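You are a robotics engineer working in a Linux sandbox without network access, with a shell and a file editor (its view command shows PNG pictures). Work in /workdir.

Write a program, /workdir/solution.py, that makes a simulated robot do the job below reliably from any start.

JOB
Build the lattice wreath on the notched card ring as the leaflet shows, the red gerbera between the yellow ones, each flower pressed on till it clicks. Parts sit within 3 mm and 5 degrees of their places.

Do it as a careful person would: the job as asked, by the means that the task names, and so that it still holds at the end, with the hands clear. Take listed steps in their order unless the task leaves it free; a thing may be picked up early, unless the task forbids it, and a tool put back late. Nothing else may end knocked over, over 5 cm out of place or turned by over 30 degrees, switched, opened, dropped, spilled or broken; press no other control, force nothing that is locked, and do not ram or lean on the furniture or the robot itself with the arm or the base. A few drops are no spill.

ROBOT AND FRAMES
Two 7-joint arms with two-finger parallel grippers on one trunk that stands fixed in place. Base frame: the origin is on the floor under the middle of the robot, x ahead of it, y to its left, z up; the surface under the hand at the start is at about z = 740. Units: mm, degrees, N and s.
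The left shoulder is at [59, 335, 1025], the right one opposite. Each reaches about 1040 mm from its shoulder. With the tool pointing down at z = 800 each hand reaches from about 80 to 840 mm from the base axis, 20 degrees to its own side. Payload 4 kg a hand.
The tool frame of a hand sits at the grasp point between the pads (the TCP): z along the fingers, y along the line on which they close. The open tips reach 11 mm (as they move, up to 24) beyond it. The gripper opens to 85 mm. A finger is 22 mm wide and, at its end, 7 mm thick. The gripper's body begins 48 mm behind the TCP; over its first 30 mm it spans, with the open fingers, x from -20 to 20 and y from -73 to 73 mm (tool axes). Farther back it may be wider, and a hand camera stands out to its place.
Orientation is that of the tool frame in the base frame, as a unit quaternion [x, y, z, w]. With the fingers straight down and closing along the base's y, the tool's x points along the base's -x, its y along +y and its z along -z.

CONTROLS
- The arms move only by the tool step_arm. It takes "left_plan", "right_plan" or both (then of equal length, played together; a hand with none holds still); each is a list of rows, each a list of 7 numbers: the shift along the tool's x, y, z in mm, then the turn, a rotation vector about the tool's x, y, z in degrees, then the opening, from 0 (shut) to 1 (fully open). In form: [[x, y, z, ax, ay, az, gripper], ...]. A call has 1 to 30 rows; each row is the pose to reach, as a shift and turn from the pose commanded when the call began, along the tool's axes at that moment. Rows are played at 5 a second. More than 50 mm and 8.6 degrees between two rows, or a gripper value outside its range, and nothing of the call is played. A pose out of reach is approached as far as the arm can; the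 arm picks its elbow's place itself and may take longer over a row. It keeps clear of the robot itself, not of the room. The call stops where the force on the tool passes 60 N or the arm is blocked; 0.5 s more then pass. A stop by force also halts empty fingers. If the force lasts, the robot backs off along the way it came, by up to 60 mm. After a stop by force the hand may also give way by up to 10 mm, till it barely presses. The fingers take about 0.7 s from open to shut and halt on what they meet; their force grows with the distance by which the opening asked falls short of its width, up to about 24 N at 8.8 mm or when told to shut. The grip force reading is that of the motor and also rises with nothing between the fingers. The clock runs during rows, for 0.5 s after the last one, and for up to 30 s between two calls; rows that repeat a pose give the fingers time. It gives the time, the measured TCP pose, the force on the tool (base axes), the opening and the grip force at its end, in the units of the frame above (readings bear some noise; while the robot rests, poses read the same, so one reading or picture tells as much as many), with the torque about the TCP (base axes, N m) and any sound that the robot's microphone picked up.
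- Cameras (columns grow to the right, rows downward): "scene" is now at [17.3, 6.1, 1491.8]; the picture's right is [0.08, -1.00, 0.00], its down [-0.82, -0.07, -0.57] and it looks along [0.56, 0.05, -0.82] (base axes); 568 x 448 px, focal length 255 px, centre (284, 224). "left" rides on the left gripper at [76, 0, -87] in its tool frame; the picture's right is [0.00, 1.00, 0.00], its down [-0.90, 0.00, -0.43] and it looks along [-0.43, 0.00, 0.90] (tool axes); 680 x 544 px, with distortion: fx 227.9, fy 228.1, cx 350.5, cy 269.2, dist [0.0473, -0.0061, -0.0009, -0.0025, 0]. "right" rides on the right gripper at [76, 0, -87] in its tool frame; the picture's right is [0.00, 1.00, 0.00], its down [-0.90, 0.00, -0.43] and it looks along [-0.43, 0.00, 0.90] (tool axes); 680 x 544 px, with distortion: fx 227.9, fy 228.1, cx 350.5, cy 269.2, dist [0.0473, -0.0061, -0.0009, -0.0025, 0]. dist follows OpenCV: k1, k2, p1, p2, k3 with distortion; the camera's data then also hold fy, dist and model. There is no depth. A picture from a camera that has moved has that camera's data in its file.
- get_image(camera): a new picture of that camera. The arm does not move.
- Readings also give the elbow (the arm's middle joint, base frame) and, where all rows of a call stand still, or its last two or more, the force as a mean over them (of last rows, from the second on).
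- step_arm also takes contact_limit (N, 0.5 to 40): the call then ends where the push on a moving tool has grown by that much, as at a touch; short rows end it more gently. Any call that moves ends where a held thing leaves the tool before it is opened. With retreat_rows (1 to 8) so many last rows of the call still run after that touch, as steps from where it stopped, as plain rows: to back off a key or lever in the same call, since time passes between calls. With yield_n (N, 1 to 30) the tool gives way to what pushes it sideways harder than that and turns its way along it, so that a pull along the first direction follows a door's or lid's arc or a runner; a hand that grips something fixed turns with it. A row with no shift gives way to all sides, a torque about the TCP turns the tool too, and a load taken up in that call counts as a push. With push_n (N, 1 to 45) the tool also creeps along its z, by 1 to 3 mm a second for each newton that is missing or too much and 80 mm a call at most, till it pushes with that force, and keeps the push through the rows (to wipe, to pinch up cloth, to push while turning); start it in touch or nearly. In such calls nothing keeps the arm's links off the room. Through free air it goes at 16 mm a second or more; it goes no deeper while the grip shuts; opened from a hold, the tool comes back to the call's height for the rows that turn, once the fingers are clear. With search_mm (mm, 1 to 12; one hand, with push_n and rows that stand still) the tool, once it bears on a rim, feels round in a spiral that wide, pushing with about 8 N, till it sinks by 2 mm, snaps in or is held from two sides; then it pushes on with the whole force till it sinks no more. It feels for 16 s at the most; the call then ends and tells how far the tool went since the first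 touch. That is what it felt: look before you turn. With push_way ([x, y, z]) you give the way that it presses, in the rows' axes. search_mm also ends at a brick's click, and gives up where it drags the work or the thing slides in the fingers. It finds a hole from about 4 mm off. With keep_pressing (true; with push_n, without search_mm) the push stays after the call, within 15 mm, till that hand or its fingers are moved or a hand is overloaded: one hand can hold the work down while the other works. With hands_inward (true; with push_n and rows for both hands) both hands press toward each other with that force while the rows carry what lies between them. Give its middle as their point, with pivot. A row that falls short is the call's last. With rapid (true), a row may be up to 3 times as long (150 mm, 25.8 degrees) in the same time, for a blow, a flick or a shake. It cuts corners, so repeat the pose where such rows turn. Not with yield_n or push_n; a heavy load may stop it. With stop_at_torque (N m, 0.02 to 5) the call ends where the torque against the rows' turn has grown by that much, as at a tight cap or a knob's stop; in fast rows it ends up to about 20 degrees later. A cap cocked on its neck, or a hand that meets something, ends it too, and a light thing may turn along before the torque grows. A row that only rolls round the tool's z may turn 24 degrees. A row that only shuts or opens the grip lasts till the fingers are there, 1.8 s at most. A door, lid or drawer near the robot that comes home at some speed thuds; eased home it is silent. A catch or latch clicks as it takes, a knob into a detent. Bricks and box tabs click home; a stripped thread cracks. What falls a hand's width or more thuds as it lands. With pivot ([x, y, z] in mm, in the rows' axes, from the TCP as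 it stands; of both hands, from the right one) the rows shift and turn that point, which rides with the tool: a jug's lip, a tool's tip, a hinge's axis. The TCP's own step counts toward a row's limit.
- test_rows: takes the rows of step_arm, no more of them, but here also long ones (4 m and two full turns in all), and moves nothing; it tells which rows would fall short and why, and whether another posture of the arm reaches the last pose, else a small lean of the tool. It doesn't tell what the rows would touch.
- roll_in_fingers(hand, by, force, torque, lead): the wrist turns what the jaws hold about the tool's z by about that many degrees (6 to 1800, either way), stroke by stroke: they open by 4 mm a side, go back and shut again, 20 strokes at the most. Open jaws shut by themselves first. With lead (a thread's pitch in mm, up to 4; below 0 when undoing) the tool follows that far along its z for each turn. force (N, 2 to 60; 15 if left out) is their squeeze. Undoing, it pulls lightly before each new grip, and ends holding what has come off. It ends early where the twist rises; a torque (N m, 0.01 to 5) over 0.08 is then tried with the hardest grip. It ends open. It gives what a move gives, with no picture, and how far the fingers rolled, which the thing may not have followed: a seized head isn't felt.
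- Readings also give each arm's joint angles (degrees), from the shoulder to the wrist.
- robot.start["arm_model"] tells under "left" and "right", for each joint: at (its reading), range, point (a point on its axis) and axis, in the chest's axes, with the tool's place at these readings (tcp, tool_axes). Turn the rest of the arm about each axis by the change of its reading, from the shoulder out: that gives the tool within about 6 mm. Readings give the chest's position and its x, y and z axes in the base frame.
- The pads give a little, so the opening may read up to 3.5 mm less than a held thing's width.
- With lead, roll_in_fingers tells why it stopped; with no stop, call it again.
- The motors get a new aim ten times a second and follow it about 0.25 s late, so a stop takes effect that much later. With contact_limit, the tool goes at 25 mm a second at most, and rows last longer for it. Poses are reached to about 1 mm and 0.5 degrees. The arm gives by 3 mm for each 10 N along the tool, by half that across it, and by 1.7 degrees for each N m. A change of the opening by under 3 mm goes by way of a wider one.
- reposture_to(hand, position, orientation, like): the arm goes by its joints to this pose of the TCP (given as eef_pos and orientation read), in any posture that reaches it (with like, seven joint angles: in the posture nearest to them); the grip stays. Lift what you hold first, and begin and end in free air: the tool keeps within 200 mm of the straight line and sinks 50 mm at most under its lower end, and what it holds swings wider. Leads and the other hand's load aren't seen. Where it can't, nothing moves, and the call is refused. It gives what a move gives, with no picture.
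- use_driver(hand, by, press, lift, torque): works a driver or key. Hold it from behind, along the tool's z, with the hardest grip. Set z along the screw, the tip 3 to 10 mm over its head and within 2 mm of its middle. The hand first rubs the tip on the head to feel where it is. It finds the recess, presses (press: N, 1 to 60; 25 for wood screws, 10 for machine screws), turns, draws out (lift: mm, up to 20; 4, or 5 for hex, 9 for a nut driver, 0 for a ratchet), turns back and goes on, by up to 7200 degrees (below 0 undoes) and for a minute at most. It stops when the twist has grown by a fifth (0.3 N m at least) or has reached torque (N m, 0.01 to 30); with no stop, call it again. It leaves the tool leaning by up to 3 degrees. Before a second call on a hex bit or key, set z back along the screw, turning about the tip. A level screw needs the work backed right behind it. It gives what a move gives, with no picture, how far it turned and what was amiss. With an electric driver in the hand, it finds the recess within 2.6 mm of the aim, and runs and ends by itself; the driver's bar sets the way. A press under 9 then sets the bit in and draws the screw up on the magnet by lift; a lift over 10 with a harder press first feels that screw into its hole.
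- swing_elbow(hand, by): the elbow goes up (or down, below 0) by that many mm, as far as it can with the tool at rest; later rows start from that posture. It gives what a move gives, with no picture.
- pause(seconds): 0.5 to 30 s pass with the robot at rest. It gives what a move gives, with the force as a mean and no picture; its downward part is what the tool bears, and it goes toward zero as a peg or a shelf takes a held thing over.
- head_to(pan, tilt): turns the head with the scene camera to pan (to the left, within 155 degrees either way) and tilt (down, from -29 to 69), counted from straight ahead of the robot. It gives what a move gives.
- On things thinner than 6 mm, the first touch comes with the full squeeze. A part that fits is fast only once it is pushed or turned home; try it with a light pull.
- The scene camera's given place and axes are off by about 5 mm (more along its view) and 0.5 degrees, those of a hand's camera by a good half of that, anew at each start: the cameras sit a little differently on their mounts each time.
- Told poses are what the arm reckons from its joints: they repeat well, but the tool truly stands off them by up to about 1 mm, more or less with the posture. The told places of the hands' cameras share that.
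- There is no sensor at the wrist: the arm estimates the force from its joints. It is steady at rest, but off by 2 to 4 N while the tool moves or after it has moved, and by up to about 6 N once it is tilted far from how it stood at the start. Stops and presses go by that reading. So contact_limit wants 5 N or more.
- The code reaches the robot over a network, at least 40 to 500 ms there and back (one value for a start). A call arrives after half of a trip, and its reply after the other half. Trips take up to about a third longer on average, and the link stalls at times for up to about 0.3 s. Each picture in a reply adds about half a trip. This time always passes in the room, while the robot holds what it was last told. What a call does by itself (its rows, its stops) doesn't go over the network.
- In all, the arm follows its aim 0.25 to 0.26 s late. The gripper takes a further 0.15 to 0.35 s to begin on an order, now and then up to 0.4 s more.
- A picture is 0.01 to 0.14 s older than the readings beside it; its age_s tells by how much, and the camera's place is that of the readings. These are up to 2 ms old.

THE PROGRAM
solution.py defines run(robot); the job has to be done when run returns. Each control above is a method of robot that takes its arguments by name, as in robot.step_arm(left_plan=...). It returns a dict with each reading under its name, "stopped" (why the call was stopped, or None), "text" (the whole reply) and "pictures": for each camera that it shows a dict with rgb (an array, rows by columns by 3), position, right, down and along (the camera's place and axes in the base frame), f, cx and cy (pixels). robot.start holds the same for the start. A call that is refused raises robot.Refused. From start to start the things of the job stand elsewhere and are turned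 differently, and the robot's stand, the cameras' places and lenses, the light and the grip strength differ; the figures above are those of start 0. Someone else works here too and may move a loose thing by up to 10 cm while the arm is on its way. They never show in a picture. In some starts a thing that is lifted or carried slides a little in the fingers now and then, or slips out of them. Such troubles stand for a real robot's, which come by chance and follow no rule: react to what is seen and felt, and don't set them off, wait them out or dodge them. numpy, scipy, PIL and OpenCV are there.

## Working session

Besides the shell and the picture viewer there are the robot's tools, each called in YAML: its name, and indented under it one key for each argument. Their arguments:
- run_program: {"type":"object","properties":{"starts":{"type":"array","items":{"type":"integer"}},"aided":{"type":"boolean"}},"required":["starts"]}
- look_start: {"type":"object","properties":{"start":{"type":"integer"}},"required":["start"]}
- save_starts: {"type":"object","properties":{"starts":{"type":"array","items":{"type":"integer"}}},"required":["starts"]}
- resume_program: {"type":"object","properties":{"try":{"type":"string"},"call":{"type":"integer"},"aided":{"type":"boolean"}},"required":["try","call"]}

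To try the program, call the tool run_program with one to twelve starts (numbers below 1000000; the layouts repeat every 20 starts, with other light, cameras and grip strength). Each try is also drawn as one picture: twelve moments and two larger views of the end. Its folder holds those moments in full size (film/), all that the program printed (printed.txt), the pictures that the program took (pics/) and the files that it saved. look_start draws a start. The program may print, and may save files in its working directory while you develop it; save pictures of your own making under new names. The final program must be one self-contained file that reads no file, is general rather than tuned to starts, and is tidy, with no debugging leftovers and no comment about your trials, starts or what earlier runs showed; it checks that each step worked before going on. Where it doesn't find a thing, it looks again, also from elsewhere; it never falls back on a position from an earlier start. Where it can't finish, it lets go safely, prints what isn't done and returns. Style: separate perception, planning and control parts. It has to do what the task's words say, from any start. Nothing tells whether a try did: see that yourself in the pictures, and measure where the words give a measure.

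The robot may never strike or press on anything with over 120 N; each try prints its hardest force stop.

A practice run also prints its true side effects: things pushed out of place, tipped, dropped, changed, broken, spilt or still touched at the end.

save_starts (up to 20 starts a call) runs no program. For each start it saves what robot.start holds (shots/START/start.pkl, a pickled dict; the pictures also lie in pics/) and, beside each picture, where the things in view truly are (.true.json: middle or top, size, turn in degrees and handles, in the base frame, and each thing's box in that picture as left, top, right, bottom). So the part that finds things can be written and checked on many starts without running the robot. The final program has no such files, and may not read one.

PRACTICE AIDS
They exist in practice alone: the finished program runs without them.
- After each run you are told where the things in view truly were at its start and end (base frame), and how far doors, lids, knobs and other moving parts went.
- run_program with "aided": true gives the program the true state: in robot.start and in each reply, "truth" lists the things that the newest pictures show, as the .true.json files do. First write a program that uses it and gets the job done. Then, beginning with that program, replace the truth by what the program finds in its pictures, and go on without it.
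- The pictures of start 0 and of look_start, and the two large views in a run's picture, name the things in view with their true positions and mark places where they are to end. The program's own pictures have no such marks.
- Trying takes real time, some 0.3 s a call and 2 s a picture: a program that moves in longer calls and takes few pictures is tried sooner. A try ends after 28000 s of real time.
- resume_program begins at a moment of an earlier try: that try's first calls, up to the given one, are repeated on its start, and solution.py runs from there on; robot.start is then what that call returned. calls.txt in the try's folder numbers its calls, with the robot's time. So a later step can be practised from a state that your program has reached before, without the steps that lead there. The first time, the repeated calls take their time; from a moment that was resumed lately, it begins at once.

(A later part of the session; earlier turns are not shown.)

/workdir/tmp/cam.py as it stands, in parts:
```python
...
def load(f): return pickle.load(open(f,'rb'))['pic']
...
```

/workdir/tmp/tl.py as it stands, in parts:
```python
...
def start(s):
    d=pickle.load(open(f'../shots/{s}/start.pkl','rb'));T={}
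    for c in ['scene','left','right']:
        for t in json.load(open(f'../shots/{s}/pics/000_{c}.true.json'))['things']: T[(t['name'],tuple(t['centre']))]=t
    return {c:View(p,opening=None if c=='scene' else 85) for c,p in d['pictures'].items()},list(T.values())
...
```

```bash
cd /workdir; cat src/d_parts.py
```

```text
# ======================================================================================
# Perception: sticks
# ======================================================================================

def ridge_lines(view):
    """Rough straight runs of stick-wide, straw-coloured ridge, as pairs of end points."""
    grid = view.footprint(10, 0.8)
    straw = blur(view.sample(grid.points, view.straw), 1.8)
    xx, yy, xy = (cv2.Sobel(straw, -1, *order) / 4 for order in ((0, 2), (2, 0), (1, 1)))
    spread = np.hypot((xx - yy) / 2, xy)
    strength = spread - (xx + yy) / 2 - np.abs(spread + (xx + yy) / 2)
    slope = np.hypot(*np.gradient(straw))
    crest = (strength > 0.012) & (slope < 0.9 * strength) & (straw > 0.15)
    points = grid.points[crest]
    directions = np.degrees(np.arctan2(2 * xy, xx - yy))[crest] / 2
    angles = (directions.round().astype(int)[:, None] + np.arange(-6, 7)) % 180
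    offsets = ((points - grid.frame.origin)[:, None] * heading(angles + 90.0)).sum(axis=2)
    votes = angles * 1000 + (offsets / 3 + 500).astype(int)
    unused, lines = np.ones(len(points), bool), []
    while unused.any() and len(lines) < 30:
        counts = np.bincount(votes[unused].ravel())
        if counts.max() < 45:
            break
        voters = members = unused & (votes == counts.argmax()).any(axis=1)
        for _ in range(3):
            middle = points[members].mean(axis=0)
            along = np.linalg.svd(points[members] - middle, full_matrices=False)[2][0]
            members = voters | (unused & (np.abs((points - middle) @ np.cross(UP, along)) < 3)
                                & (np.abs(wrap(directions - angle_of(along), 180)) < 15))
        unused = unused & ~members
        stations = np.sort((points[members] - middle) @ along)
        runs = np.split(stations, np.flatnonzero(np.diff(stations) > 6) + 1)
        stations = np.concatenate([run for run in runs if np.ptp(run) > 10] or [stations[:1]])
        for run in np.split(stations, np.flatnonzero(np.diff(stations) > 100) + 1):
            if np.ptp(run) > 70:
                lines.append((middle + along * run[0], middle + along * run[-1]))
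    return lines


@dataclass
class Trace:
    """A stick as one view shows it; its height is only assumed."""
    ends: np.ndarray
    whole: bool                     # neither end is out of sight
    yellowness: float               # over one for a stick, about a half for the rack


def end_overhang(view, end, along):
    """By how much a stick's round end seems to stand out when it is seen at a slant."""
    ray = unit(end - view.camera.origin)
    return 0.93 * STICK_RADIUS * abs(ray @ along) / np.linalg.norm(np.cross(ray, along))


def apparent_widths(view, middles, across):
    """How wide a stick looks at these points; a bar of the rack behind it adds to that."""
    straw = view.sample(middles[:, None] + across * np.arange(-8, 8.1, 0.5)[:, None], view.straw)
    return 0.5 * ramp(straw / np.maximum(straw.max(axis=1, keepdims=True), 0.1), 0.3, 0.6).sum(axis=1)


def trace_stick(view, a, b, reach=4.0):
    """Follows the stick that lies about from a to b, to its ends."""
    middle, along, half = (a + b) / 2, unit(b - a), np.linalg.norm(b - a) / 2
    stations = np.arange(-half - 30, half + 30, 2.5)
    for span in (reach, 2.5):
        points = middle + np.outer(stations, along)
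        middles, found, _ = stick_middles(view, points, along, span)
        if found.sum() < 12:
            return None
        across = unit(np.cross(along, middle - view.camera.origin))
        widths = apparent_widths(view, middles, across)
        found &= widths < np.sort(widths[found])[11] + 1.2
        (slope, shift), on_line = robust_line(stations[found], (middles - points)[found] @ across)
        middle, along = middle + across * shift, unit(along + across * slope)
    strip = Grid(Frame(middle, np.column_stack([along, across, UP])), half + 170, 7.5, 2)
    straw, *others = view.sample(strip.points, view.straw, view.warm, view.rich, view.leafy,
                                 view.clear)
    core, warm, rich, leafy, clear = (values[:, np.abs(strip.y) <= 2].mean(axis=1)
                                      for values in (straw, *others))
    contrast = core - straw[:, np.abs(strip.y) >= 6].min(axis=1)
    sure = np.searchsorted(strip.x, stations[found][on_line])
    solid = core > np.median(core[sure] - 0.5 * contrast[sure])
    hidden = ndimage.binary_dilation((clear < 0.99) | (leafy > 0.3), iterations=8)
    runs, _ = ndimage.label(solid | hidden | (warm > np.median(warm[sure])))
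    run = np.flatnonzero(solid & (contrast > 0.4 * np.median(contrast[sure]))
                         & (runs == np.bincount(runs[sure]).argmax()))
    if len(run) < 80:
        return None
    ends = [end + way * along * end_overhang(view, end, along)
            for end, way in zip(middle + np.outer(strip.x[run[[0, -1]]], along), (1, -1))]
    whole = all(clear[max(0, i - 6):i + 7].min() > 0.99 for i in run[[0, -1]])
    return Trace(np.array(ends), whole, float(rich[run].mean() / max(warm[run].mean(), 0.01)))


def find_sticks(view):
    sticks = []
    for a, b in ridge_lines(view):
        trace = trace_stick(view, a, b)
        if not trace:
            continue
        stick = stick_between(*(seen_at(view, end, 10) for end in trace.ends), trace.whole)
        if stick.kind == "stick" and trace.yellowness < 0.8:
            continue
        around = view.sample(Grid(stick.frame, stick.length / 2, 25, 0.5).points, view.bare)
        if stick.length > 120 and around.mean() > 0.15 and not any(map(stick.is_at, sticks)):
            sticks.append(stick)
    return sticks


def measure_stick(above, aside, guess):
    """A stick's pose, from a view from over it and one from the side."""
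    trace = trace_stick(above, *guess.ends, reach=11)
    if not trace:
        return None
    best_score, best = 0.0, None
    shares = np.linspace(0, 1, 80)[:, None]
    heights = np.arange(2.0, 40, 1.5)
    low, high = (np.array([seen_at(above, end, h) for h in heights]) for end in trace.ends)
    across = unit(np.cross(UP, high[0] - low[0])) * 6
    for start in low:
        lines = start + shares * (high - start)[:, None]
        on, left, right = (aside.sample(lines + k * across, aside.straw) for k in (0, 1, -1))
        scores = (np.maximum(on - np.maximum(left, right), 0) ** 2).mean(axis=1)
        if scores.max() > best_score:
            best_score, best = scores.max(), (start, high[scores.argmax()])
    second = best and trace_stick(aside, *best, reach=3)
    if not second:
        return None
    normal = np.cross(*(second.ends - aside.camera.origin))
    rays = trace.ends - above.camera.origin
    depths = (aside.camera.origin - above.camera.origin) @ normal / (rays @ normal)
    stick = stick_between(*(above.camera.origin + rays * depths[:, None]), trace.whole)
    return stick if stick.length > 120 and stick.ends[:, 2].min() > TABLE - 3 else None


def covered_points(view, stick):
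    """The points of a stick at which something lies on it."""
    strip = Grid(stick.frame, stick.length / 2 + 8, 1.5, 1)
    straw, leafy, clear = (values.mean(axis=1) for values in
                           view.sample(strip.points, view.straw, view.leafy, view.clear))
    inside = np.abs(strip.x) < stick.length / 2 - 3
    missing = (straw < 0.4 * np.median(straw)) & (clear > 0.99)
    cut_short = stick.length < STICK_LENGTH.get(stick.kind, np.inf) - 4
    return strip.points[missing & (inside | (cut_short & (leafy > 0.5))), 1]


def held_stick_end(view, stick):
    """How far from the stick's assumed middle its end under the camera is, or None.

    The end has to show against the table.
    """
    along = stick.frame.axes[:, 0]
    across = unit(np.cross(along, stick.place - view.camera.origin))
    strip = Grid(Frame(stick.place + along * 110, np.column_stack([along, across, UP])), 60, 7, 4)
    straw, clear = view.sample(strip.points, view.straw, view.clear)
    profile = (straw[:, np.abs(strip.y) <= 2].mean(axis=1)
               - straw[:, np.abs(strip.y) >= 5.5].mean(axis=1))
    seen = clear.min(axis=1) > 0.99
    level = np.percentile(profile * seen, 85)
    end = np.cumsum(seen * ((profile > 0.45 * level) - 0.45)).argmax()
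    if level < 0.15 or not 20 < end < len(profile) - 20 or not seen[end + 8]:
        return None
    window = profile[end - 16:end + 17]
    index, _ = row_peaks((window[:-5] - window[5:])[None])
    reach = 110 + strip.x[end] + (index[0] - 13.5) / strip.scale
    return float(reach - end_overhang(view, stick.place + along * reach, along))


# ======================================================================================
# Perception: ferns
# ======================================================================================

def fern_outline_distance(x, y):
    """About how far outside a fern's outline a point of its own plane lies."""
    half_width = np.interp(x, LEAF_STATIONS, LEAF_HALF_WIDTHS)
    beyond = np.maximum(np.maximum(LEAF_STATIONS[0] - x, x - LEAF_STATIONS[-1]), 0)
    return np.minimum(np.abs(y) - half_width + beyond, np.hypot(x, y) - COLLAR_RADIUS - 1)


def find_ferns(view):
    grid = view.footprint(5, 0.4)
    leafy, warm, rich, bare, clear = view.sample(
        grid.points, blur(view.leafy, 1), view.warm, view.rich, view.bare, view.clear)
    collar_green = correlate(leafy * np.clip(rich - 1.2 * warm, 0, 1), band(0, 8, grid.scale))
    x, y = np.mgrid[-44:45, -44:45] / grid.scale
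    distance = [fern_outline_distance(x * c + y * s, y * c - x * s)
                for c, s, _ in heading(np.arange(0, 360, 6.0))]
    scores = np.array([correlate(leafy, (d < 0) / (d < 0).sum()
                                 - (np.abs(d - 5) < 4) / (np.abs(d - 5) < 4).sum())
                       for d in distance])
    on_table = correlate(bare, band(0, 45, grid.scale)) > 0.2 * clear
    score = (scores.max(axis=0) + 0.6 * collar_green) * (scores.max(axis=0) > 0.25) * on_table
    ferns = []
    for i, j in grid.peaks(score, 0.62, 8):
        fern = Part("fern", Frame.level(at_height(grid.points[i, j], 0),
                                        6.0 * scores[:, i, j].argmax()))
        tip_in_sight = view.sample(fern.frame([[[105, 0, 5]]]), view.clear).all()
        if (tip_in_sight or score[i, j] > 0.95) and not any(
                fern.is_at(other) or segment_distance(fern.place, *other.ends) < 15
                for other in ferns):
            ferns.append(fern)
    return ferns


def rim_strength(image, radius, scale):
    """How much the image rises outward across each quarter of a circle round each cell."""
    kernel = band(radius, radius + 1.5, scale) - band(radius - 1.5, radius, scale, radius + 1.5)
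    half = len(kernel) // 2
    x, y = np.mgrid[-half:half + 1, -half:half + 1]
    shares = [np.maximum(way, 0) ** 2 / np.maximum(x * x + y * y, 1) for way in (x, y, -x, -y)]
    return np.array([correlate(image, 4 * kernel * share) for share in shares])


def find_collar(view, top, reach):
    """The middle of a collar's top face, near this frame and in its plane, and a score."""
    grid = Grid(top, reach[0] + 11, reach[1] + 11, 3)
    warm, rich, green, clear = view.sample(grid.points, view.warm, view.rich,
                                           view.relative[..., 1].copy(), view.clear)
    collar_green = np.clip(rich - 1.5 * warm, 0, 1) * ramp(warm, 0.05, -0.02)
    face = correlate(collar_green, band(0, COLLAR_RADIUS, 3))
    rim = rim_strength(collar_green, COLLAR_RADIUS, 3).mean(axis=0)
    hole = np.maximum(*(rim_strength(image, HOLE_RADIUS, 3) for image in (green, collar_green)))
    hole = np.clip(hole, 0, 1).prod(axis=0) ** 0.25
    return grid.peak(np.sqrt(np.maximum(face + rim, 0) * hole) * clear * grid.within(reach))


def fit_leaf(views, fern, free_pitch):
    """Turns a fern about its collar till its leaf matches the views; (frame, score)."""
    x, y = np.meshgrid(np.arange(14.0, 108), np.arange(-26.0, 27), indexing="ij")
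    distance = fern_outline_distance(x, y)
    inside, outside = (distance < 0) & (distance > -7), (distance > 0) & (distance < 7)
    weights = inside / inside.sum() - outside / outside.sum()
    points = np.stack([x, y, np.full_like(x, LEAF_HEIGHT - COLLAR_HEIGHT)], axis=-1)
    top = Frame(fern(UP * COLLAR_HEIGHT), fern.axes)

    def posed(angles):
        return top @ Frame(np.zeros(3), turn(UP * angles[0]) @ turn([0, angles[1], 0]))

    def score(angles):
        return np.mean([(view.sample(posed(angles)(points), view.leafy) * weights).sum()
                        for view in views])

    pitches = np.arange(-24, 25, 6.0) if free_pitch else [0.0]
    yaw, pitch = max(((a, b) for a in np.arange(-24, 25, 3.0) for b in pitches), key=score)
    if free_pitch:
        yaw, pitch = max(((yaw + a, pitch + b) for a in (-2, -1, 0, 1, 2)
                          for b in np.arange(-4.5, 5, 1.5)), key=score)
    best = max(((yaw + a, pitch) for a in np.arange(-2, 2.1, 0.25)), key=score)
    return posed(best) @ Frame.level(-UP * COLLAR_HEIGHT, 0), float(score(best))


def measure_fern(above, aside, guess):
    """A fern's pose, from a view from over it and one from the side."""
    top = Frame.level(at_height(guess.place, COLLAR_HEIGHT), guess.frame.yaw)
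    first, score = find_collar(above, top, (14, 14))
    if score < 0.15:
        return None
    second, score = find_collar(aside, Frame.level(seen_at(above, first, 22), 0), (20, 20))
    top, miss = triangulate([above, aside], [first, second])
    if score < 0.12 or miss > 1.5 or top[2] < TABLE + 4:
        return None
    top = resting_point(above, top, COLLAR_HEIGHT)
    level = Frame.level(top - UP * COLLAR_HEIGHT, guess.frame.yaw)
    frame, score = fit_leaf([above, aside], level, True)
    return Part("fern", frame) if score > 0.2 else None


# ======================================================================================
# Perception: flowers
# ======================================================================================

def petal_map(view, colour):
    """Near one on petals of this colour."""
    if colour == "red":
        return ramp(view.warm - np.maximum(view.rich, 0), 0.45, 0.7)
    if colour == "white":
        return (ramp(view.warm - view.rich, 0.11, 0.19) * ramp(view.rich, 0.03, -0.03)
                * ramp(view.warm, 0.34, 0.27))
    red, green, blue = np.moveaxis(view.smooth, 2, 0)
    washed_out = ramp(green, 240, 250) * ramp(green - blue, 35, 55)
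    return (np.maximum(ramp(view.rich - 0.8 * view.warm, 0.06, 0.2), washed_out)
            * ramp(red - green, -12, -4))


def find_flowers(view):
    grid = view.footprint(PETAL_HEIGHT, 0.6)
    bare, heart = view.sample(grid.points, view.bare, ramp(view.rich - 0.8 * view.warm, 0.06, 0.2))
    flowers = []
    for colour, radius in FLOWER_RADIUS.items():
        petals = view.sample(grid.points, petal_map(view, colour))
        around = band(radius + 3, radius + 12, grid.scale)
        score = correlate(petals, band(10, radius - 3, grid.scale)) - correlate(petals, around)
        score *= correlate(bare, around) > 0.15
        if colour != "red":
            score *= correlate(heart, band(0, 8 if colour == "white" else 20, grid.scale)) > 0.3
        flowers += [Part(colour, Frame.level(at_height(grid.points[cell], 0), 0))
                    for cell in grid.peaks(score, 0.53, 30)]
    return flowers


def flower_middle(view, colour, petals_frame, reach):
    """The middle of a flower's ring of petals, near this frame and in its plane."""
    radius = FLOWER_RADIUS[colour]
    grid = Grid(petals_frame, reach[0] + radius + 6, reach[1] + radius + 6, 2)
    petals, clear = view.sample(grid.points, petal_map(view, colour), view.clear)
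    rim = band(radius - 8, radius - 2, 2, radius + 4) - band(radius - 2, radius + 4, 2)
    return grid.peak(correlate(petals * clear, rim) * grid.within(reach))


def measure_flower(above, aside, guess):
    """A flower's pose, from a view from over it and one from the side."""
    petals = Frame.level(at_height(guess.place, PETAL_HEIGHT), 0)
    (first, score), (second, other) = (flower_middle(view, guess.kind, petals, (18, 18))
                                       for view in (above, aside))
    middle, miss = triangulate([above, aside], [first, second])
    if min(score, other) < 0.35 or miss > 2:
        return None
    middle = resting_point(above, middle, PETAL_HEIGHT)
    return Part(guess.kind, Frame.level(middle - UP * PETAL_HEIGHT, 0))


def measure_held(view, part, height_known):
    """The frame of the fern or flower between this camera's fingers, or None."""
    height = COLLAR_HEIGHT if part.kind == "fern" else PETAL_HEIGHT
    top = Frame(part.frame(UP * height), part.frame.axes)
    middle, score = (find_collar(view, top, (10, 1)) if part.kind == "fern"
                     else flower_middle(view, part.kind, top, (12, 1)))
    if not height_known:
        ray = unit(middle - view.camera.origin)
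        middle = middle + ray * ((top.origin - middle) @ ray)
    frame = part.frame.moved(middle - top.origin)
    if part.kind == "fern" and frame.axes[:, 0] @ view.tool.axes[:, 0] > 0:
        turned, match = fit_leaf([view], frame, False)
        frame = turned if match > 0.15 else frame
    return frame if score > (0.1 if part.kind == "fern" else 0.25) else None


# ======================================================================================
# Perception: the plait
# ======================================================================================

def eyelet_score(view, grid):
    """High at the middle of a smooth washer with a sharp hole and a sharp rim."""
    colours = view.sample(grid.points, view.relative)
    slopes = [np.gradient(blur(image, 0.5 * grid.scale), 1 / grid.scale)
              for image in (colours[..., 1], 2 * (colours[..., 1] - colours[..., 2]))]
    xx, yy, xy = (sum(s[a] * s[b] for s in slopes) for a, b in ((0, 0), (1, 1), (0, 1)))
    damping = xx + yy + 0.06 ** 2
    rims = band(2.8, 4.2, grid.scale, 9) + band(7.3, 8.7, grid.scale, 9)
    half = len(rims) // 2
    x, y = np.mgrid[-half:half + 1, -half:half + 1]
    twice = 2 * np.arctan2(y, x)
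    roundness = (correlate((xx - yy) / damping, rims * np.cos(twice))
                 + correlate(2 * xy / damping, rims * np.sin(twice))) / 2
    return roundness * (view.sample(grid.points, view.clear) > 0.99)


def find_eyelets(view, plait, reach):
    """The eyelets that show near where they should be, as (place in the plait, point)."""
    found = []
    for local in PEGS + UP * EYELET_HEIGHT:
        grid = Grid(Frame(plait(local), plait.axes), reach + 11, reach + 11, 2)
        point, score = grid.peak(eyelet_score(view, grid) * grid.within((reach, reach)))
        if score > 0.42:
            found.append((local, point))
    return found


def find_plait(view, near):
    """The plait's rough frame, from its hoop and the pattern of its eyelets."""
    for middle, roughness in find_hoops(view):
        if roughness < 0.028 or level_distance(middle, near) > 150:
            continue
        grid = Grid(Frame.level(at_height(middle, EYELET_HEIGHT), 0), 155, 155, 1.5)
        score = ndimage.maximum_filter(eyelet_score(view, grid), 15)
        yaws = np.arange(0, 360, 1.0)
        cells = (heading(yaws[:, None] + PEG_ANGLES) * PEG_CIRCLE - grid.x[0]) * grid.scale
        cells = cells.round().astype(int)
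        support = np.maximum(score[cells[..., 0], cells[..., 1]] - 0.3, 0).sum(axis=1)
        support = ndimage.uniform_filter1d(support, 3, mode="wrap")
        plait = Frame.level(middle, yaws[support.argmax()])
        if len(find_eyelets(view, plait, 9)) >= 3:
            return plait
    return None


def fit_plait(sightings, plait, pivot, stiffness):
    """Moves the plait's frame till its eyelets lie on the sight lines.

    A sighting is (place in the plait, the camera's place, a point on the sight line).
    The stiffness holds back each of three shifts and three turns about the pivot.
    Gives the frame and the largest miss.
    """
    local, eyes, points = (np.array(column) for column in zip(*sightings))
    rays = unit(points - eyes)

    def posed(x):
        return plait.turned_about(pivot, x[3:]).moved(x[:3])

    def misses(x):
        return np.cross(posed(x)(local) - eyes, rays)

    x = least_squares(lambda x: np.r_[misses(x).ravel(), x * stiffness], np.zeros(6)).x
    return posed(x), float(np.linalg.norm(misses(x), axis=1).max())
```

```bash
cd /workdir; cat src/f_control.py src/dev.py; cat pr.sh; cat tmp/tl.py
```

```text
# ======================================================================================
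# Control: one arm with its gripper and camera
# ======================================================================================

class Setback(Exception):
    """A step didn't work; it is worth another look and another try."""


class Dropped(Setback):
    def __init__(self, place):
        super().__init__("it slipped out of the fingers")
        self.place = place


class Blocked(Setback):
    """The fingers met something on their way down."""


class RingLost(Setback):
    """The ring isn't where it was."""


class Unfinished(Exception):
    """The job can't go on."""


class Arm:
    READING_NOISE = np.diag([0.45] * 3 + [0.25] * 3) ** 2
    TOUCH_FORCE = 7.0

    def __init__(self, robot, hand):
        self.robot, self.hand, self.reply = robot, hand, robot.start
        self.mount, self.height_error = np.zeros(6), 0.0
        self.opening = FULL_OPENING
        self.held = None            # the part in the fingers, its frame in the tool's axes
        self.grasp = None
        self.heard = ""
        self._restart_aim()

    @property
    def measured(self):
        place = np.array(self.reply[f"{self.hand}_eef_pos"]) - UP * self.height_error
        return Frame(place, Rotation.from_quat(self.reply[f"{self.hand}_orientation"]).as_matrix())

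    @property
    def width(self):
        return float(np.clip(self.reply[f"{self.hand}_gripper_width"], 0, FULL_OPENING))

    @property
    def yaw(self):
        return yaw_and_lean(self.aim)[0]

    @property
    def clicked(self):
        return "snap" in self.heard or "click" in self.heard

    def _restart_aim(self):
        self.aim, self._doubt = self.measured, self.READING_NOISE.copy()

    def _advance_aim(self, pose, settled):
        """Rows count from the commanded pose, which isn't told: a filter keeps track of it."""
        carry = np.eye(6)
        carry[:3, 3:] = np.cross(np.eye(3), np.radians(pose.origin - self.aim.origin)).T
        self._doubt = carry @ self._doubt @ carry.T + 0.01 * self.READING_NOISE
        self.aim = pose
        if not settled:
            return
        error = np.r_[self.measured.origin - pose.origin,
                      turn_vector(self.measured.axes @ pose.axes.T)]
        if np.abs(error).max() < 2.5:
            gain = self._doubt @ np.linalg.inv(self._doubt + self.READING_NOISE)
            self.aim = pose.moved(*np.split(gain @ error, 2))
            self._doubt = self._doubt - gain @ self._doubt
        else:
            self._restart_aim()

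    def _play(self, poses, free=True, **options):
        """Plays poses as rows. Gives why the arm stopped early, or None."""
        while poses:
            turns = [np.linalg.norm(turn_vector(self.aim.axes.T @ p.axes)) for p in poses[:30]]
            count = next((k for k, angle in enumerate(turns) if angle > 165), len(turns))
            batch, poses = poses[:count], poses[count:]
            steps = [self.aim.inverse() @ pose for pose in batch]
            rows = [[*map(float, step.origin), *map(float, turn_vector(step.axes)),
                     self.opening / FULL_OPENING] for step in steps]
            self.reply = self.robot.step_arm(**{f"{self.hand}_plan": rows}, **options)
            self.heard += str(self.reply.get("heard") or "")
            if self.reply["stopped"] or "out of reach" in self.reply["text"]:
                self._restart_aim()
                return self.reply["stopped"] or "out of reach"
            self._advance_aim(batch[-1], free and not poses)
        return None

    def _path(self, waypoints, step):
        poses, start = [], self.aim
        for end in waypoints:
            a, b = (np.r_[p.origin, unwound_yaw(self.hand, p), yaw_and_lean(p)[1]]
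                    for p in (start, end))
            if abs(b[3] - a[3]) > 350:
                b[3] = a[3] + wrap(b[3] - a[3])
            count = max(1, np.linalg.norm(b[:3] - a[:3]) / step, np.linalg.norm(b[3:] - a[3:]) / 7.6)
            poses += [tool_pose(v[:3], v[3], v[4:])
                      for v in np.linspace(a, b, int(np.ceil(count)) + 1)[1:]]
            start = end
        return poses

    def move(self, *waypoints, step=45.0):
        """Straight moves through free air."""
        poses = self._path(waypoints, step)
        stopped = self._play(poses + poses[-1:])
        if stopped == "out of reach":
            self.raise_elbow()
            poses = self._path(waypoints[-2:], step)
            stopped = self._play(poses + poses[-1:])
        self.check_hold()
        if stopped:
            raise Setback(stopped)

    def raise_elbow(self):
        """With the elbow at its highest, the wrist has its whole range."""
        self.reply = self.robot.swing_elbow(hand=self.hand, by=150)
        self._doubt = self._doubt + self.READING_NOISE
        self._advance_aim(self.aim, True)

    def raised(self, pose, height):
        lifted = pose.moved(UP * max(0, TABLE + height - pose.origin[2]))
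        return within_reach(self.hand, lifted, lifted.origin)

    def travel(self, pose, opening=None, height=TRAVEL_HEIGHT):
        """Up, across and down to a pose; an empty hand takes this opening on the way."""
        if opening is not None:
            self.opening = opening
        over = [self.raised(p, height) for p in (self.aim, pose) if p.origin[2] < TABLE + height - 3]
        self.move(*over, pose, step=35.0 if self.held else 45.0)
        last_joint = self.reply[f"{self.hand}_joint angles"][6]
        if not self.held and abs(wrap(twist(self.hand, pose) + last_joint - 180)) > 25:
            self.raise_elbow()

    def feel(self, pose, force=TOUCH_FORCE):
        """Goes slowly to a pose, or till it meets something. Gives how far short it ended."""
        self._play(self._path([pose], 4.5), free=False, contact_limit=force)
        self.check_hold()
        return float(self.measured.origin[2] - pose.origin[2])

    def set_fingers(self, opening):
        self.opening = opening
        self._play([self.aim], free=False)

    def look(self):
        picture = self.robot.get_image(camera=self.hand)["pictures"][self.hand]
        return View(picture, self.mount, self.height_error, self.width)

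    def touch_table(self, place):
        """Feels for the table with shut fingers, and counts heights from there."""
        contact = tool_pose(at_height(place, tip_reach(0)), self.yaw)
        self.travel(contact.moved(UP * 25), opening=0.0)
        self.feel(contact.moved(-UP * 25))
        if not self.reply["stopped"]:
            raise Setback("the table isn't where it should be")
        error = self.measured.origin[2] - contact.origin[2]
        self.height_error += error
        self.aim = self.aim.moved(-UP * error)

    def grip(self, part, grasp):
        """Comes down on a part, grips it and checks that it is between the fingers."""
        self.opening = grasp.opening
        self.move(self.raised(grasp.pose, grasp.pose.origin[2] - TABLE + 55),
                  grasp.pose.moved(UP * 22), step=35.0)
        if self.feel(grasp.pose) > 3.5:
            raise Blocked("something is in the way of the fingers")
        self.set_fingers(0.0)
        if abs(self.width - grasp.width) > 3.5:
            gripped = self.width
            self.set_fingers(grasp.opening)
            raise Setback(f"the fingers closed to {gripped:.0f} mm, not {grasp.width:.0f}")
        self.held, self.grasp = Part(part.kind, held_frame(self.measured, part)), grasp

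    def lift(self):
        self.move(self.aim.moved(UP * 25), step=12.0)

    def carrying_to(self, frame):
        """The tool's pose that has the held part at this frame."""
        return frame @ self.held.frame.inverse()

    def check_hold(self):
        if self.held and self.width < 0.5 * self.grasp.width:
            self.held = None
            raise Dropped(self.aim.origin)

    def put_down(self, pose):
        self.travel(pose.moved(UP * 30))
        self.feel(pose.moved(UP * 0.5))
        self.release()

    def release(self):
        """Opens the fingers and takes them straight up."""
        self.held = None
        self.set_fingers(self.grasp.opening)
        self.move(self.aim.moved(UP * 35), step=18.0)




# ---------------- development only ----------------
import pickle as _pk, traceback as _tb, sys as _sys
np.set_printoptions(suppress=True, precision=2, linewidth=200)
_run = run
_LOG = []
class _Spy:
    def __init__(s, r): s.r = r; s.start = r.start; s.Refused = r.Refused; s.n = 0; s.truth = r.start.get('truth'); s.t = 0
    def __getattr__(s, k):
        def f(**kw):
            r = getattr(s.r, k)(**kw); s.n += 1; s.truth = r.get('truth'); s.t = r.get('clock', s.t)
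            if r.get('stopped') or r.get('heard'): print(f'  #{s.n}', k, r.get('stopped'), r.get('heard'), [(r.get(h + '_eef_pos'), r.get(h + '_gripper_width')) for h in SIDE if h + '_plan' in kw])
            if k == 'swing_elbow': print(f'  #{s.n} swing', kw, r[kw['hand'] + '_joint angles'], round(twist(kw['hand'], _J.arms[kw['hand']].aim)))
            odd = {a: b for a, b in r.items() if a not in s.start and 'stopped' not in a and 'allow' not in a and 'mean' not in a and a not in ('taken', 'heard')}
            if odd: print(f'  #{s.n} ODD', odd)
            return r
        return f
def _true(kind, p):
    T = [t for t in (_S.truth or []) if kind in t['name']]
    if not T: return ''
    t = min(T, key=lambda t: np.linalg.norm(np.array(t['centre']) - p))
    return f"true-est {np.array(t['centre']) - p} yaw {t['yaw']} tilt {t['tilt']}"
def _mid(k, f): return f({'stick': [0, 0, 0], 'fern': [46.5, 0, 4.5], 'plait': [0, 0, 7], 'short': [0, 0, 0], 'long': [0, 0, 0]}.get(k, [0, 0, 11]))
def _hook(c, name, after=None, before=None):
    o = getattr(c, name)
    def f(*a, **k):
        if before: before(*a)
        r = o(*a, **k)
        if after: after(r, *a)
        return r
    setattr(c, name, f)
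def _look(v, arm):
    st = [f.name for f in _tb.extract_stack() if f.name not in ('f', '_look', 'run', 'build', 'attempt')][-3:]
    fr = lambda f: (f.origin, f.axes)
    _LOG.append(dict(n=_S.n, hand=arm.hand, told=v.told.origin + UP * arm.height_error, aim=fr(arm.aim), meas=fr(arm.measured), mount=arm.mount, he=arm.height_error, w=arm.width, where=st, truth=_S.truth,
                     ring=_J.ring and fr(_J.ring), filled=len(_J.filled), held=arm.held and (arm.held.kind, fr(arm.held.frame)), guess=getattr(_J, '_g', None)))
def _insp0(j, arm, g, *a): j._g = (g.kind, (g.frame.origin, g.frame.axes), g.length)
def _insp(r, j, arm, g, *a):
    p = r[0]; print(f'  #{_S.n} seen {arm.hand} {p.kind} {p.place} yaw {p.frame.yaw:.1f} tilt {p.frame.tilt:.1f} L {p.length:.1f}', _true(p.kind, _mid(p.kind, p.frame)))
def _held(tag, arm):
    if arm.held:
        f = arm.measured @ arm.held.frame; k = arm.held.kind
        print(f'  #{_S.n} {tag} {k} in hand {arm.held.frame.origin} w {arm.width} off aim {arm.measured.origin - arm.aim.origin} yaw {f.yaw:.1f} tilt {f.tilt:.1f} tw {twist(arm.hand, arm.aim):.0f} q7 {arm.reply[arm.hand + "_joint angles"][6]}', _true(k, _mid(k, f)))
def _init(r, j, robot):
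    global _J; _J = j
_hook(Arm, 'look', _look); _hook(Job, 'inspect', _insp, _insp0); _hook(Job, '__init__', _init)
_hook(Arm, 'lift', lambda r, arm, *a: _held('picked', arm)); _hook(Arm, 'feel', before=lambda arm, *a: _held('lower', arm)); _hook(Arm, 'release', before=lambda arm, *a: _held('release', arm))
_hook(Job, 'set_up', lambda r, j, h: print(f'  #{_S.n} mount', h, j.arms[h].mount, 'he %.2f' % j.arms[h].height_error))
_hook(Job, 'attempt', lambda r, j, what, *a: print(f'#{_S.n} t={_S.t} done {what}; ring {j.ring.origin[:2]} {j.ring.yaw:.2f}', _true('ring', j.ring(UP * 26))))
_DROP = globals().get('_DROP', {}); _rng = np.random.default_rng()
_travel = Arm.travel
def _dtravel(arm, pose, *a, **k):
    if arm.held and level_distance(arm.aim.origin, pose.origin) > 60 and _rng.random() < _DROP.get(arm.held.family, 0):
        h = k.get('height', TRAVEL_HEIGHT)
        P = arm._path([arm.raised(p, h) for p in (arm.aim, pose)] + [pose], 35.0)[:20]; n = _rng.integers(1, len(P))
        P = P[:n + 2]; st = [arm.aim.inverse() @ p for p in P]
        arm.reply = _S.step_arm(**{arm.hand + '_plan': [[*map(float, s.origin), *map(float, turn_vector(s.axes)), 0.0 if i < n else min(1, (arm.grasp.width + 14) / 85)] for i, s in enumerate(st)]})
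        print(f'  #{_S.n} FORCED DROP of {arm.held.kind} at {P[-1].origin}')
        arm._restart_aim(); arm._play([arm.aim], free=False); arm.held = None
        raise Dropped(arm.aim.origin)
    return _travel(arm, pose, *a, **k)
Arm.travel = _dtravel
def run(robot):
    global _S
    _S = _Spy(robot)
    try: _run(_S)
    except Exception: print(_tb.format_exc())
    _pk.dump(_LOG, open('log.pkl', 'wb'))
    print(' ' * 3000)
#!/bin/bash
# short form of a run's log
grep -v "ODD {'stopped" /workdir/runs/$1/printed.txt | sed -e "s/the force on the tool changed by as much as was asked; the commanded pose now lies on the row's line, as far along as the tool got/FORCE/" -e 's/  */ /g' -e 's/step_arm //' | cut -c1-230
import pickle,json,time,glob,os,sys
from sol import *
import sol
from cam import load,save,loadpic
np.set_printoptions(suppress=True,precision=2,linewidth=200)
def start(s):
    d=pickle.load(open(f'../shots/{s}/start.pkl','rb'));T={}
    for c in ['scene','left','right']:
        for t in json.load(open(f'../shots/{s}/pics/000_{c}.true.json'))['things']: T[(t['name'],tuple(t['centre']))]=t
    return {c:View(p,opening=None if c=='scene' else 85) for c,p in d['pictures'].items()},list(T.values())
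def named(T,n): return [t for t in T if n in t['name']]
def tile(I,n):
    I=[np.dstack([i]*3) if i.ndim==2 else i for i in I];I=[(np.clip(i,0,1)*255).astype(np.uint8) if i.dtype!=np.uint8 else i for i in I]
    I+=[I[0]*0]*(-len(I)%n);return np.vstack([np.hstack(I[i:i+n]) for i in range(0,len(I),n)])
def looks(run):
    """list of dicts with 'view' (lazy) for a run folder"""
    d=sorted(glob.glob(f'../runs/{run}*'),key=len)[0]
    L=pickle.load(open(d+'/log.pkl','rb'))
    F={h:sorted([f for f in glob.glob(d+f'/pics/*_{h}.png') if not f.split('/')[-1].startswith('000')],key=lambda f:int(f.split('/')[-1].split('_')[0])) for h in SIDE}
    k={h:0 for h in SIDE}
    for l in L:
        h=l['hand']
        j=k[h]
        while j<len(F[h]) and np.abs(np.array(json.load(open(F[h][j][:-4]+'.json'))['position'])-l['told']).max()>0.2: j+=1
        if j<len(F[h]): l['file']=F[h][j];k[h]=j+1
        else: l['file']=None
    return {l['n']:l for l in L}
def V(l): return View(loadpic(l['file']),l['mount'],l['he'],l['w'])
def G(l): k,f,n=l['guess'];return Part(k,Frame(*f),n)
def RG(l): return Frame(*l['ring'])
def draw(v,P,im=None,c=(255,0,0),s=1):
    im=cv2.resize(v.rgb,None,fx=s,fy=s,interpolation=cv2.INTER_CUBIC) if im is None else im
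    px=(v.project(np.array(P,float))+.5)*s-.5
    for p in px.reshape(-1,2): cv2.circle(im,tuple((p*16).round().astype(int)),24,c,-1,cv2.LINE_AA,4)
    return im
def tstick(t):
    L=STICK_LENGTH['long' if 'long' in t['name'] else 'short'];c=np.array(t['centre'],float);h=heading(float(t['yaw']));return c-h*L/2,c+h*L/2
```

```bash
cd /workdir; ./pr.sh 011_start4 | head -40; head -50 runs/011_start4/calls.txt | cut -c1-260
```

```text
 #2 ODD {'right hand out of reach, approached as far as the arm can': 'row 8 (row 8: joint 6, 7 at its end (1 is at the shoulder); short by 5.0 mm and 7.0 degrees)'}
 #3 swing {'hand': 'right', 'by': 150} [-42.6, 73.8, -119.1, 91.4, 71.0, 117.3, 175.6] 301
 #3 ODD {'right hand out of reach, approached as far as the arm can': 'row 1'}
 #4 ODD {'right hand out of reach, approached as far as the arm can': 'row 1 (row 1: joint 6, 7 at its end (1 is at the shoulder); short by 6.0 mm and 7.0 degrees)'}
Trouble with the set-up of the left hand: out of reach
 #5 ODD {'right hand out of reach, approached as far as the arm can': 'row 1 (row 1: joint 6, 7 at its end (1 is at the shoulder); short by 6.0 mm and 7.0 degrees)'}
 #6 swing {'hand': 'right', 'by': 150} [-42.8, 73.8, -119.3, 92.4, 71.0, 117.0, 175.4] 301
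 #6 ODD {'right hand out of reach, approached as far as the arm can': 'row 1'}
 #7 ODD {'right hand out of reach, approached as far as the arm can': 'row 1 (row 1: joint 6, 7 at its end (1 is at the shoulder); short by 6.0 mm and 7.0 degrees)'}
Trouble with the set-up of the left hand: out of reach
 #8 ODD {'right hand out of reach, approached as far as the arm can': 'row 1 (row 1: joint 6, 7 at its end (1 is at the shoulder); short by 5.0 mm and 7.0 degrees)'}
 #9 swing {'hand': 'right', 'by': 150} [-42.9, 73.8, -119.4, 92.8, 70.8, 117.0, 175.5] 300
 #9 ODD {'right hand out of reach, approached as far as the arm can': 'row 1'}
 #10 ODD {'right hand out of reach, approached as far as the arm can': 'row 1 (row 1: joint 6, 7 at its end (1 is at the shoulder); short by 5.0 mm and 7.0 degrees)'}
Trouble with the set-up of the left hand: out of reach
 #11 ODD {'right hand out of reach, approached as far as the arm can': 'row 1 (row 1: joint 6, 7 at its end (1 is at the shoulder); short by 5.0 mm and 7.0 degrees)'}
 #12 swing {'hand': 'right', 'by': 150} [-42.9, 73.9, -119.5, 93.3, 70.6, 116.9, 175.5] 300
 #12 ODD {'right hand out of reach, approached as far as the arm can': 'row 1'}
 #13 ODD {'right hand out of reach, approached as far as the arm can': 'row 1 (row 1: joint 6, 7 at its end (1 is at the shoulder); short by 5.0 mm and 7.0 degrees)'}
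Trouble with the set-up of the left hand: out of reach
 #14 ODD {'right hand out of reach, approached as far as the arm can': 'row 1 (row 1: joint 6, 7 at its end (1 is at the shoulder); short by 5.0 mm and 7.0 degrees)'}
 #15 swing {'hand': 'right', 'by': 150} [-42.8, 74.4, -120.5, 94.1, 71.0, 117.4, 175.1] 299
 #15 ODD {'right hand out of reach, approached as far as the arm can': 'row 1'}
 #16 ODD {'right hand out of reach, approached as far as the arm can': 'row 1 (row 1: joint 6, 7 at its end (1 is at the shoulder); short by 5.0 mm and 7.0 degrees)'}
Trouble with the set-up of the left hand: out of reach
 #17 ODD {'right hand out of reach, approached as far as the arm can': 'row 1 (row 1: joint 6, 7 at its end (1 is at the shoulder); short by 5.0 mm and 7.0 degrees)'}
 #18 swing {'hand': 'right', 'by': 150} [-42.8, 74.5, -120.6, 94.6, 70.9, 117.4, 175.6] 299
 #18 ODD {'right hand out of reach, approached as far as the arm can': 'row 1'}
 #19 ODD {'right hand out of reach, approached as far as the arm can': 'row 1 (row 1: joint 6, 7 at its end (1 is at the shoulder); short by 5.0 mm and 7.0 degrees)'}
Trouble with the set-up of the left hand: out of reach
 #20 ODD {'right hand out of reach, approached as far as the arm can': 'row 1 (row 1: joint 6, 7 at its end (1 is at the shoulder); short by 5.0 mm and 7.0 degrees)'}
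 #21 swing {'hand': 'right', 'by': 150} [-42.7, 74.3, -120.5, 95.6, 71.0, 117.2, 175.3] 298
 #21 ODD {'right hand out of reach, approached as far as the arm can': 'row 1'}
 #22 ODD {'right hand out of reach, approached as far as the arm can': 'row 1 (row 1: joint 6, 7 at its end (1 is at the shoulder); short by 6.0 mm and 7.0 degrees)'}
Trouble with the set-up of the left hand: out of reach
 #23 ODD {'right hand out of reach, approached as far as the arm can': 'row 1 (row 1: joint 6, 7 at its end (1 is at the shoulder); short by 6.0 mm and 7.0 degrees)'}
 #24 swing {'hand': 'right', 'by': 150} [-42.8, 74.3, -120.6, 96.0, 70.7, 117.2, 175.4] 298
 #24 ODD {'right hand out of reach, approached as far as the arm can': 'row 1'}
 #25 ODD {'right hand out of reach, approached as far as the arm can': 'row 1 (row 1: joint 6, 7 at its end (1 is at the shoulder); short by 6.0 mm and 7.0 degrees)'}
Trouble with the set-up of the left hand: out of reach
1 3.4 s step_arm
2 5.9 s step_arm
3 6.9 s swing_elbow
4 7.8 s step_arm
5 8.7 s step_arm
6 9.7 s swing_elbow
7 10.7 s step_arm
8 11.6 s step_arm
9 12.6 s swing_elbow
10 13.5 s step_arm
11 14.4 s step_arm
12 15.4 s swing_elbow
13 16.3 s step_arm
14 17.2 s step_arm
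15 18.3 s swing_elbow
16 19.2 s step_arm
17 20.1 s step_arm
18 21.1 s swing_elbow
19 22.0 s step_arm
20 22.9 s step_arm
21 24.0 s swing_elbow
22 25.0 s step_arm
23 25.9 s step_arm
24 27.1 s swing_elbow
25 28.0 s step_arm
26 28.9 s step_arm
27 29.9 s swing_elbow
28 30.8 s step_arm
29 31.8 s step_arm
30 32.8 s swing_elbow
31 33.8 s step_arm
32 34.8 s step_arm
33 35.8 s swing_elbow
34 36.7 s step_arm
35 37.6 s step_arm
36 38.6 s swing_elbow
37 39.5 s step_arm
38 40.5 s step_arm
39 41.5 s swing_elbow
40 42.4 s step_arm
```

```bash
cd /workdir; python3 - <<'E'
import pickle,numpy as np
for s in range(20):
    d=pickle.load(open(f'shots/{s}/start.pkl','rb'))
    print(s,d['left_eef_pos'],d['left_joint angles'],'|',d['right_eef_pos'],d['right_joint angles'],d['chest position'],d['chest axes'][0], d['left_orientation'], d['right_orientation'])
for j in d['arm_model']['right']['joints'] if 'joints' in d['arm_model']['right'] else d['arm_model']['right']: print(j)
print(d['arm_model']['right'])
E
```

```text
0 [477.9, 258.7, 1070.1] [-14.0, 18.7, -33.4, 82.7, 10.5, 81.5, 160.4] | [438.3, -140.2, 1046.9] [-0.3, 20.1, -38.0, 86.4, 12.6, 77.7, 141.4] [-0.1, 0.1, 1024.8] [1.0, 0.0004, 0.0] [0.0, 1.0, 0.001, 0.001] [-0.001, 1.0, 0.0, 0.002]
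1 [518.7, 160.7, 1006.0] [0.1, 30.1, -33.3, 78.8, 16.5, 75.8, 146.3] | [421.4, -184.3, 1083.5] [-13.1, 15.6, -46.2, 86.4, 11.3, 82.7, 146.6] [-0.1, -0.1, 1024.9] [1.0, 0.0, 0.0] [0.001, 1.0, 0.0, 0.001] [0.0, 1.0, 0.0, 0.001]
2 [551.4, 416.1, 1031.6] [9.3, 28.6, 32.7, 74.8, -15.2, 81.0, -157.4] | [536.1, -91.5, 998.3] [10.3, 36.0, -30.6, 69.8, 17.8, 78.7, 140.7] [0.0, 0.0, 1024.8] [1.0, 0.0, 0.0] [0.0, 1.0, -0.001, -0.001] [-0.001, 1.0, 0.0, 0.0]
3 [513.3, 178.9, 998.6] [-6.0, 30.6, -40.0, 81.8, 19.8, 74.7, 144.7] | [510.5, -185.8, 985.7] [-11.2, 33.0, -47.8, 84.2, 24.8, 73.9, 141.0] [0.0, -0.0, 1024.8] [1.0, 0.0004, 0.0] [-0.001, 1.0, 0.0, 0.0] [0.0, 1.0, 0.0, -0.001]
4 [454.5, 68.2, 1059.7] [22.6, 23.9, -17.1, 74.8, 6.9, 82.3, 140.7] | [521.1, -348.7, 988.1] [-39.8, 38.8, -66.2, 86.1, 35.8, 78.5, 151.2] [0.0, 0.1, 1024.8] [1.0, 0.0004, 0.0] [-0.001, 1.0, 0.0, 0.0] [-0.001, 1.0, 0.0, 0.001]
5 [494.6, 225.6, 980.2] [-19.6, 31.2, -52.0, 90.0, 25.4, 71.4, 143.4] | [442.8, -123.1, 1050.7] [3.7, 21.4, -35.8, 83.4, 12.5, 79.2, 140.0] [-0.0, 0.1, 1024.8] [1.0, 0.0, 0.0] [-0.001, 1.0, -0.001, -0.001] [0.0, 1.0, 0.0, 0.0]
6 [433.0, 155.1, 1056.3] [-15.3, 24.5, -60.3, 86.4, 21.4, 81.5, 134.0] | [486.8, -242.5, 985.3] [-27.6, 33.9, -63.2, 91.5, 31.2, 74.1, 139.5] [0.2, -0.2, 1024.8] [1.0, 0.0004, 0.0] [-0.001, 1.0, 0.0, 0.0] [0.0, 1.0, 0.0, 0.001]
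7 [523.7, 145.3, 1002.0] [4.1, 31.1, -29.8, 77.1, 15.3, 75.8, 146.0] | [476.5, -261.2, 1080.7] [-35.2, 34.0, -79.4, 80.8, 33.5, 91.7, 139.2] [-0.0, 0.2, 1024.8] [1.0, 0.0004, 0.0] [-0.001, 1.0, 0.0, 0.0] [-0.001, 1.0, 0.0, 0.001]
8 [414.1, 199.7, 1087.6] [-27.8, 19.2, -66.1, 87.5, 17.6, 84.7, 141.4] | [531.2, -112.9, 981.5] [6.0, 35.5, -33.5, 75.0, 19.3, 75.2, 140.6] [0.1, -0.2, 1024.8] [1.0, 0.0004, 0.0] [0.0, 1.0, 0.0, 0.0] [0.0, 1.0, 0.0, -0.001]
9 [523.6, 284.2, 1028.9] [-29.2, 34.3, -60.8, 80.1, 29.6, 82.5, 149.0] | [441.0, -130.3, 1066.3] [-0.4, 21.2, -40.9, 82.0, 13.8, 81.8, 139.5] [0.0, 0.0, 1024.9] [1.0, 0.0, 0.0] [0.0, 1.0, -0.001, 0.001] [0.0, 1.0, 0.001, 0.001]
10 [479.3, 255.8, 1040.8] [-15.9, 20.7, -36.8, 86.5, 12.6, 77.0, 158.0] | [436.2, -146.0, 1085.0] [-3.4, 19.3, -42.1, 81.0, 12.8, 84.5, 141.8] [-0.0, -0.0, 1024.7] [1.0, 0.0, 0.0] [0.0, 1.0, 0.0, -0.001] [-0.001, 1.0, 0.0, -0.001]
11 [430.5, 161.8, 1069.0] [-4.6, 17.4, -39.4, 85.7, 11.1, 80.9, 144.6] | [484.0, -247.4, 1050.9] [-28.2, 28.8, -62.8, 83.8, 25.6, 82.7, 145.1] [-0.0, -0.1, 1024.9] [1.0, 0.0004, 0.0] [-0.001, 1.0, 0.0, -0.001] [0.0, 1.0, 0.0, 0.002]
12 [494.1, 226.2, 1056.4] [-1.4, 20.6, -21.6, 80.8, 7.6, 80.0, 159.7] | [512.9, -180.1, 1033.2] [-10.2, 31.2, -48.6, 77.4, 23.1, 81.3, 142.5] [-0.1, -0.0, 1024.9] [1.0, 0.0004, 0.0] [-0.001, 1.0, 0.0, 0.0] [0.0, 1.0, 0.0, 0.001]
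13 [477.9, 258.8, 1064.0] [-25.3, 23.4, -52.4, 83.2, 18.5, 82.4, 152.8] | [534.3, -97.2, 990.9] [8.4, 36.1, -32.9, 71.8, 19.3, 77.4, 139.6] [-0.2, -0.1, 1025.0] [1.0, 0.0, 0.0] [-0.001, 1.0, 0.0, 0.0] [0.001, 1.0, -0.001, 0.001]
14 [509.1, 436.2, 983.4] [18.4, 28.9, 49.7, 89.4, -22.9, 72.3, -145.5] | [455.1, -65.6, 1086.4] [24.2, 23.5, -15.4, 70.2, 6.1, 87.1, 141.4] [-0.0, 0.1, 1024.9] [1.0, 0.0004, 0.0] [-0.002, 1.0, -0.001, 0.001] [0.0, 1.0, 0.0, 0.0]
15 [530.2, 301.1, 1014.1] [-29.3, 34.2, -56.8, 81.1, 28.6, 79.8, 152.1] | [437.1, -141.5, 1062.1] [-1.8, 19.9, -40.0, 84.2, 12.7, 80.5, 141.3] [-0.1, 0.3, 1024.7] [1.0, 0.0004, 0.0] [-0.001, 1.0, 0.0, 0.001] [0.0, 1.0, 0.001, 0.0]
16 [481.1, 253.2, 1008.2] [-11.1, 21.1, -30.0, 90.8, 11.0, 71.0, 159.2] | [520.1, -158.0, 990.9] [-0.5, 31.5, -34.7, 80.2, 18.0, 73.8, 144.7] [-0.1, -0.1, 1024.8] [1.0, 0.0, 0.0] [0.0, 1.0, 0.0, 0.001] [0.0, 1.0, 0.0, 0.001]
17 [413.9, 199.8, 1083.0] [-27.8, 19.4, -66.0, 88.2, 17.8, 84.0, 141.1] | [514.9, -173.9, 1037.5] [-7.4, 30.7, -45.0, 75.9, 21.4, 81.9, 143.5] [0.0, -0.2, 1024.6] [1.0, 0.0, 0.0] [0.0, 1.0, 0.0, 0.0] [0.0, 1.0, 0.0, 0.0]
18 [506.6, 196.9, 1012.5] [-9.1, 28.6, -41.1, 82.4, 19.0, 76.0, 146.8] | [520.2, -156.5, 1005.2] [-3.5, 32.3, -41.0, 78.3, 21.0, 76.9, 142.4] [-0.2, -0.1, 1024.7] [1.0, 0.0004, 0.0] [-0.001, 1.0, 0.001, 0.0] [-0.002, 1.0, 0.002, 0.001]
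19 [524.0, 143.7, 1029.8] [-1.6, 32.9, -42.0, 72.9, 21.5, 82.1, 141.4] | [454.6, -298.5, 1085.7] [-45.0, 31.2, -82.5, 84.7, 30.9, 90.6, 144.1] [-0.0, -0.1, 1024.9] [1.0, 0.0004, 0.0] [0.0, 1.0, 0.0, 0.0] [0.0, 1.0, 0.0, 0.001]
at
range
point
axis
slides
tcp
tool_axes
{'at': [-44.98, 31.15, -82.5, 84.69, 30.91, 90.57, 144.14], 'range': [[-175.0, 175.0], [-126.0, 126.0], [-175.0, 175.0], [2.0, 145.0], [-175.0, 175.0], [-117.0, 117.0], [-175.0, 175.0]], 'point': [[60.0, -330.0, -128.4], [56.2, -333.8, 0.0], [128.7, -415.2, 180.0], [202.4, -487.8, 363.4], [368.1, -361.2, 369.1], [453.8, -299.0, 370.4], [454.1, -298.8, 202.9]], 'axis': [[0.0, 0.0, 1.0], [0.7069, 0.7073, 0.0], [-0.3659, 0.3657, -0.8558], [-0.508, 0.6921, 0.5129], [-0.8103, -0.5859, -0.012], [-0.5859, 0.8104, -0.001], [-0.0022, -0.0004, 1.0]], 'slides': [False, False, False, False, False, False, False], 'tcp': [454.4, -298.8, 60.9], 'tool_axes': [[-1.0, -0.0001, -0.0022], [-0.0001, 1.0, 0.0004], [0.0022, 0.0004, -1.0]]}
```

```bash
cd /workdir; grep -h "ODD" runs/01[01]_*/printed.txt | grep -v "ODD {'stopped" | sed -e 's/#[0-9]*//' -e 's/row [0-9]*//g' -e 's/short by.*//' | sort | uniq -c | sort -rn | head; for d in runs/01[01]_*; do echo $d $(grep -c "out of reach, app" $d/printed.txt) $(grep -c swing $d/printed.txt); done; grep -h swing runs/010_start0/printed.txt | head -30
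```

```text
     43    ODD {'right hand out of reach, approached as far as the arm can': ''}
     26    ODD {'right hand out of reach, approached as far as the arm can': ' (: joint 6, 7 at its end (1 is at the shoulder); 
     21    ODD {'left hand out of reach, approached as far as the arm can': ''}
runs/010_start0 7 7
runs/010_start12 2 2
runs/010_start14 8 8
runs/010_start2 1 1
runs/010_start3 4 4
runs/010_start5 5 5
runs/010_start8 5 5
runs/010_start9 7 7
runs/011_start1 2 2
runs/011_start2 1 1
runs/011_start4 39 13
runs/011_start5 2 2
runs/011_start6 4 4
runs/011_start8 3 3
  #8 swing {'hand': 'left', 'by': 150} [35.5, 38.2, -6.5, 107.5, 7.1, 34.6, 129.4] 45
  #17 swing {'hand': 'left', 'by': 150} [52.9, 36.6, 23.0, 103.1, -19.5, 44.3, -29.3] 228
  #20 swing {'hand': 'left', 'by': 150} [61.3, 31.6, 27.7, 102.5, -18.4, 50.2, -99.9] 297
  #26 swing {'hand': 'right', 'by': 150} [38.1, 45.6, -17.0, 92.2, 17.3, 44.8, 121.0] 45
  #37 swing {'hand': 'right', 'by': 150} [63.8, 38.6, 22.4, 87.5, -16.6, 57.0, -103.0] 297
  #230 swing {'hand': 'right', 'by': 150} [57.8, 37.8, 2.3, 90.9, -1.8, 51.3, -54.9] 237
  #260 swing {'hand': 'right', 'by': 150} [27.5, 38.3, -6.4, 84.9, 4.7, 57.1, 99.7] 77
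```

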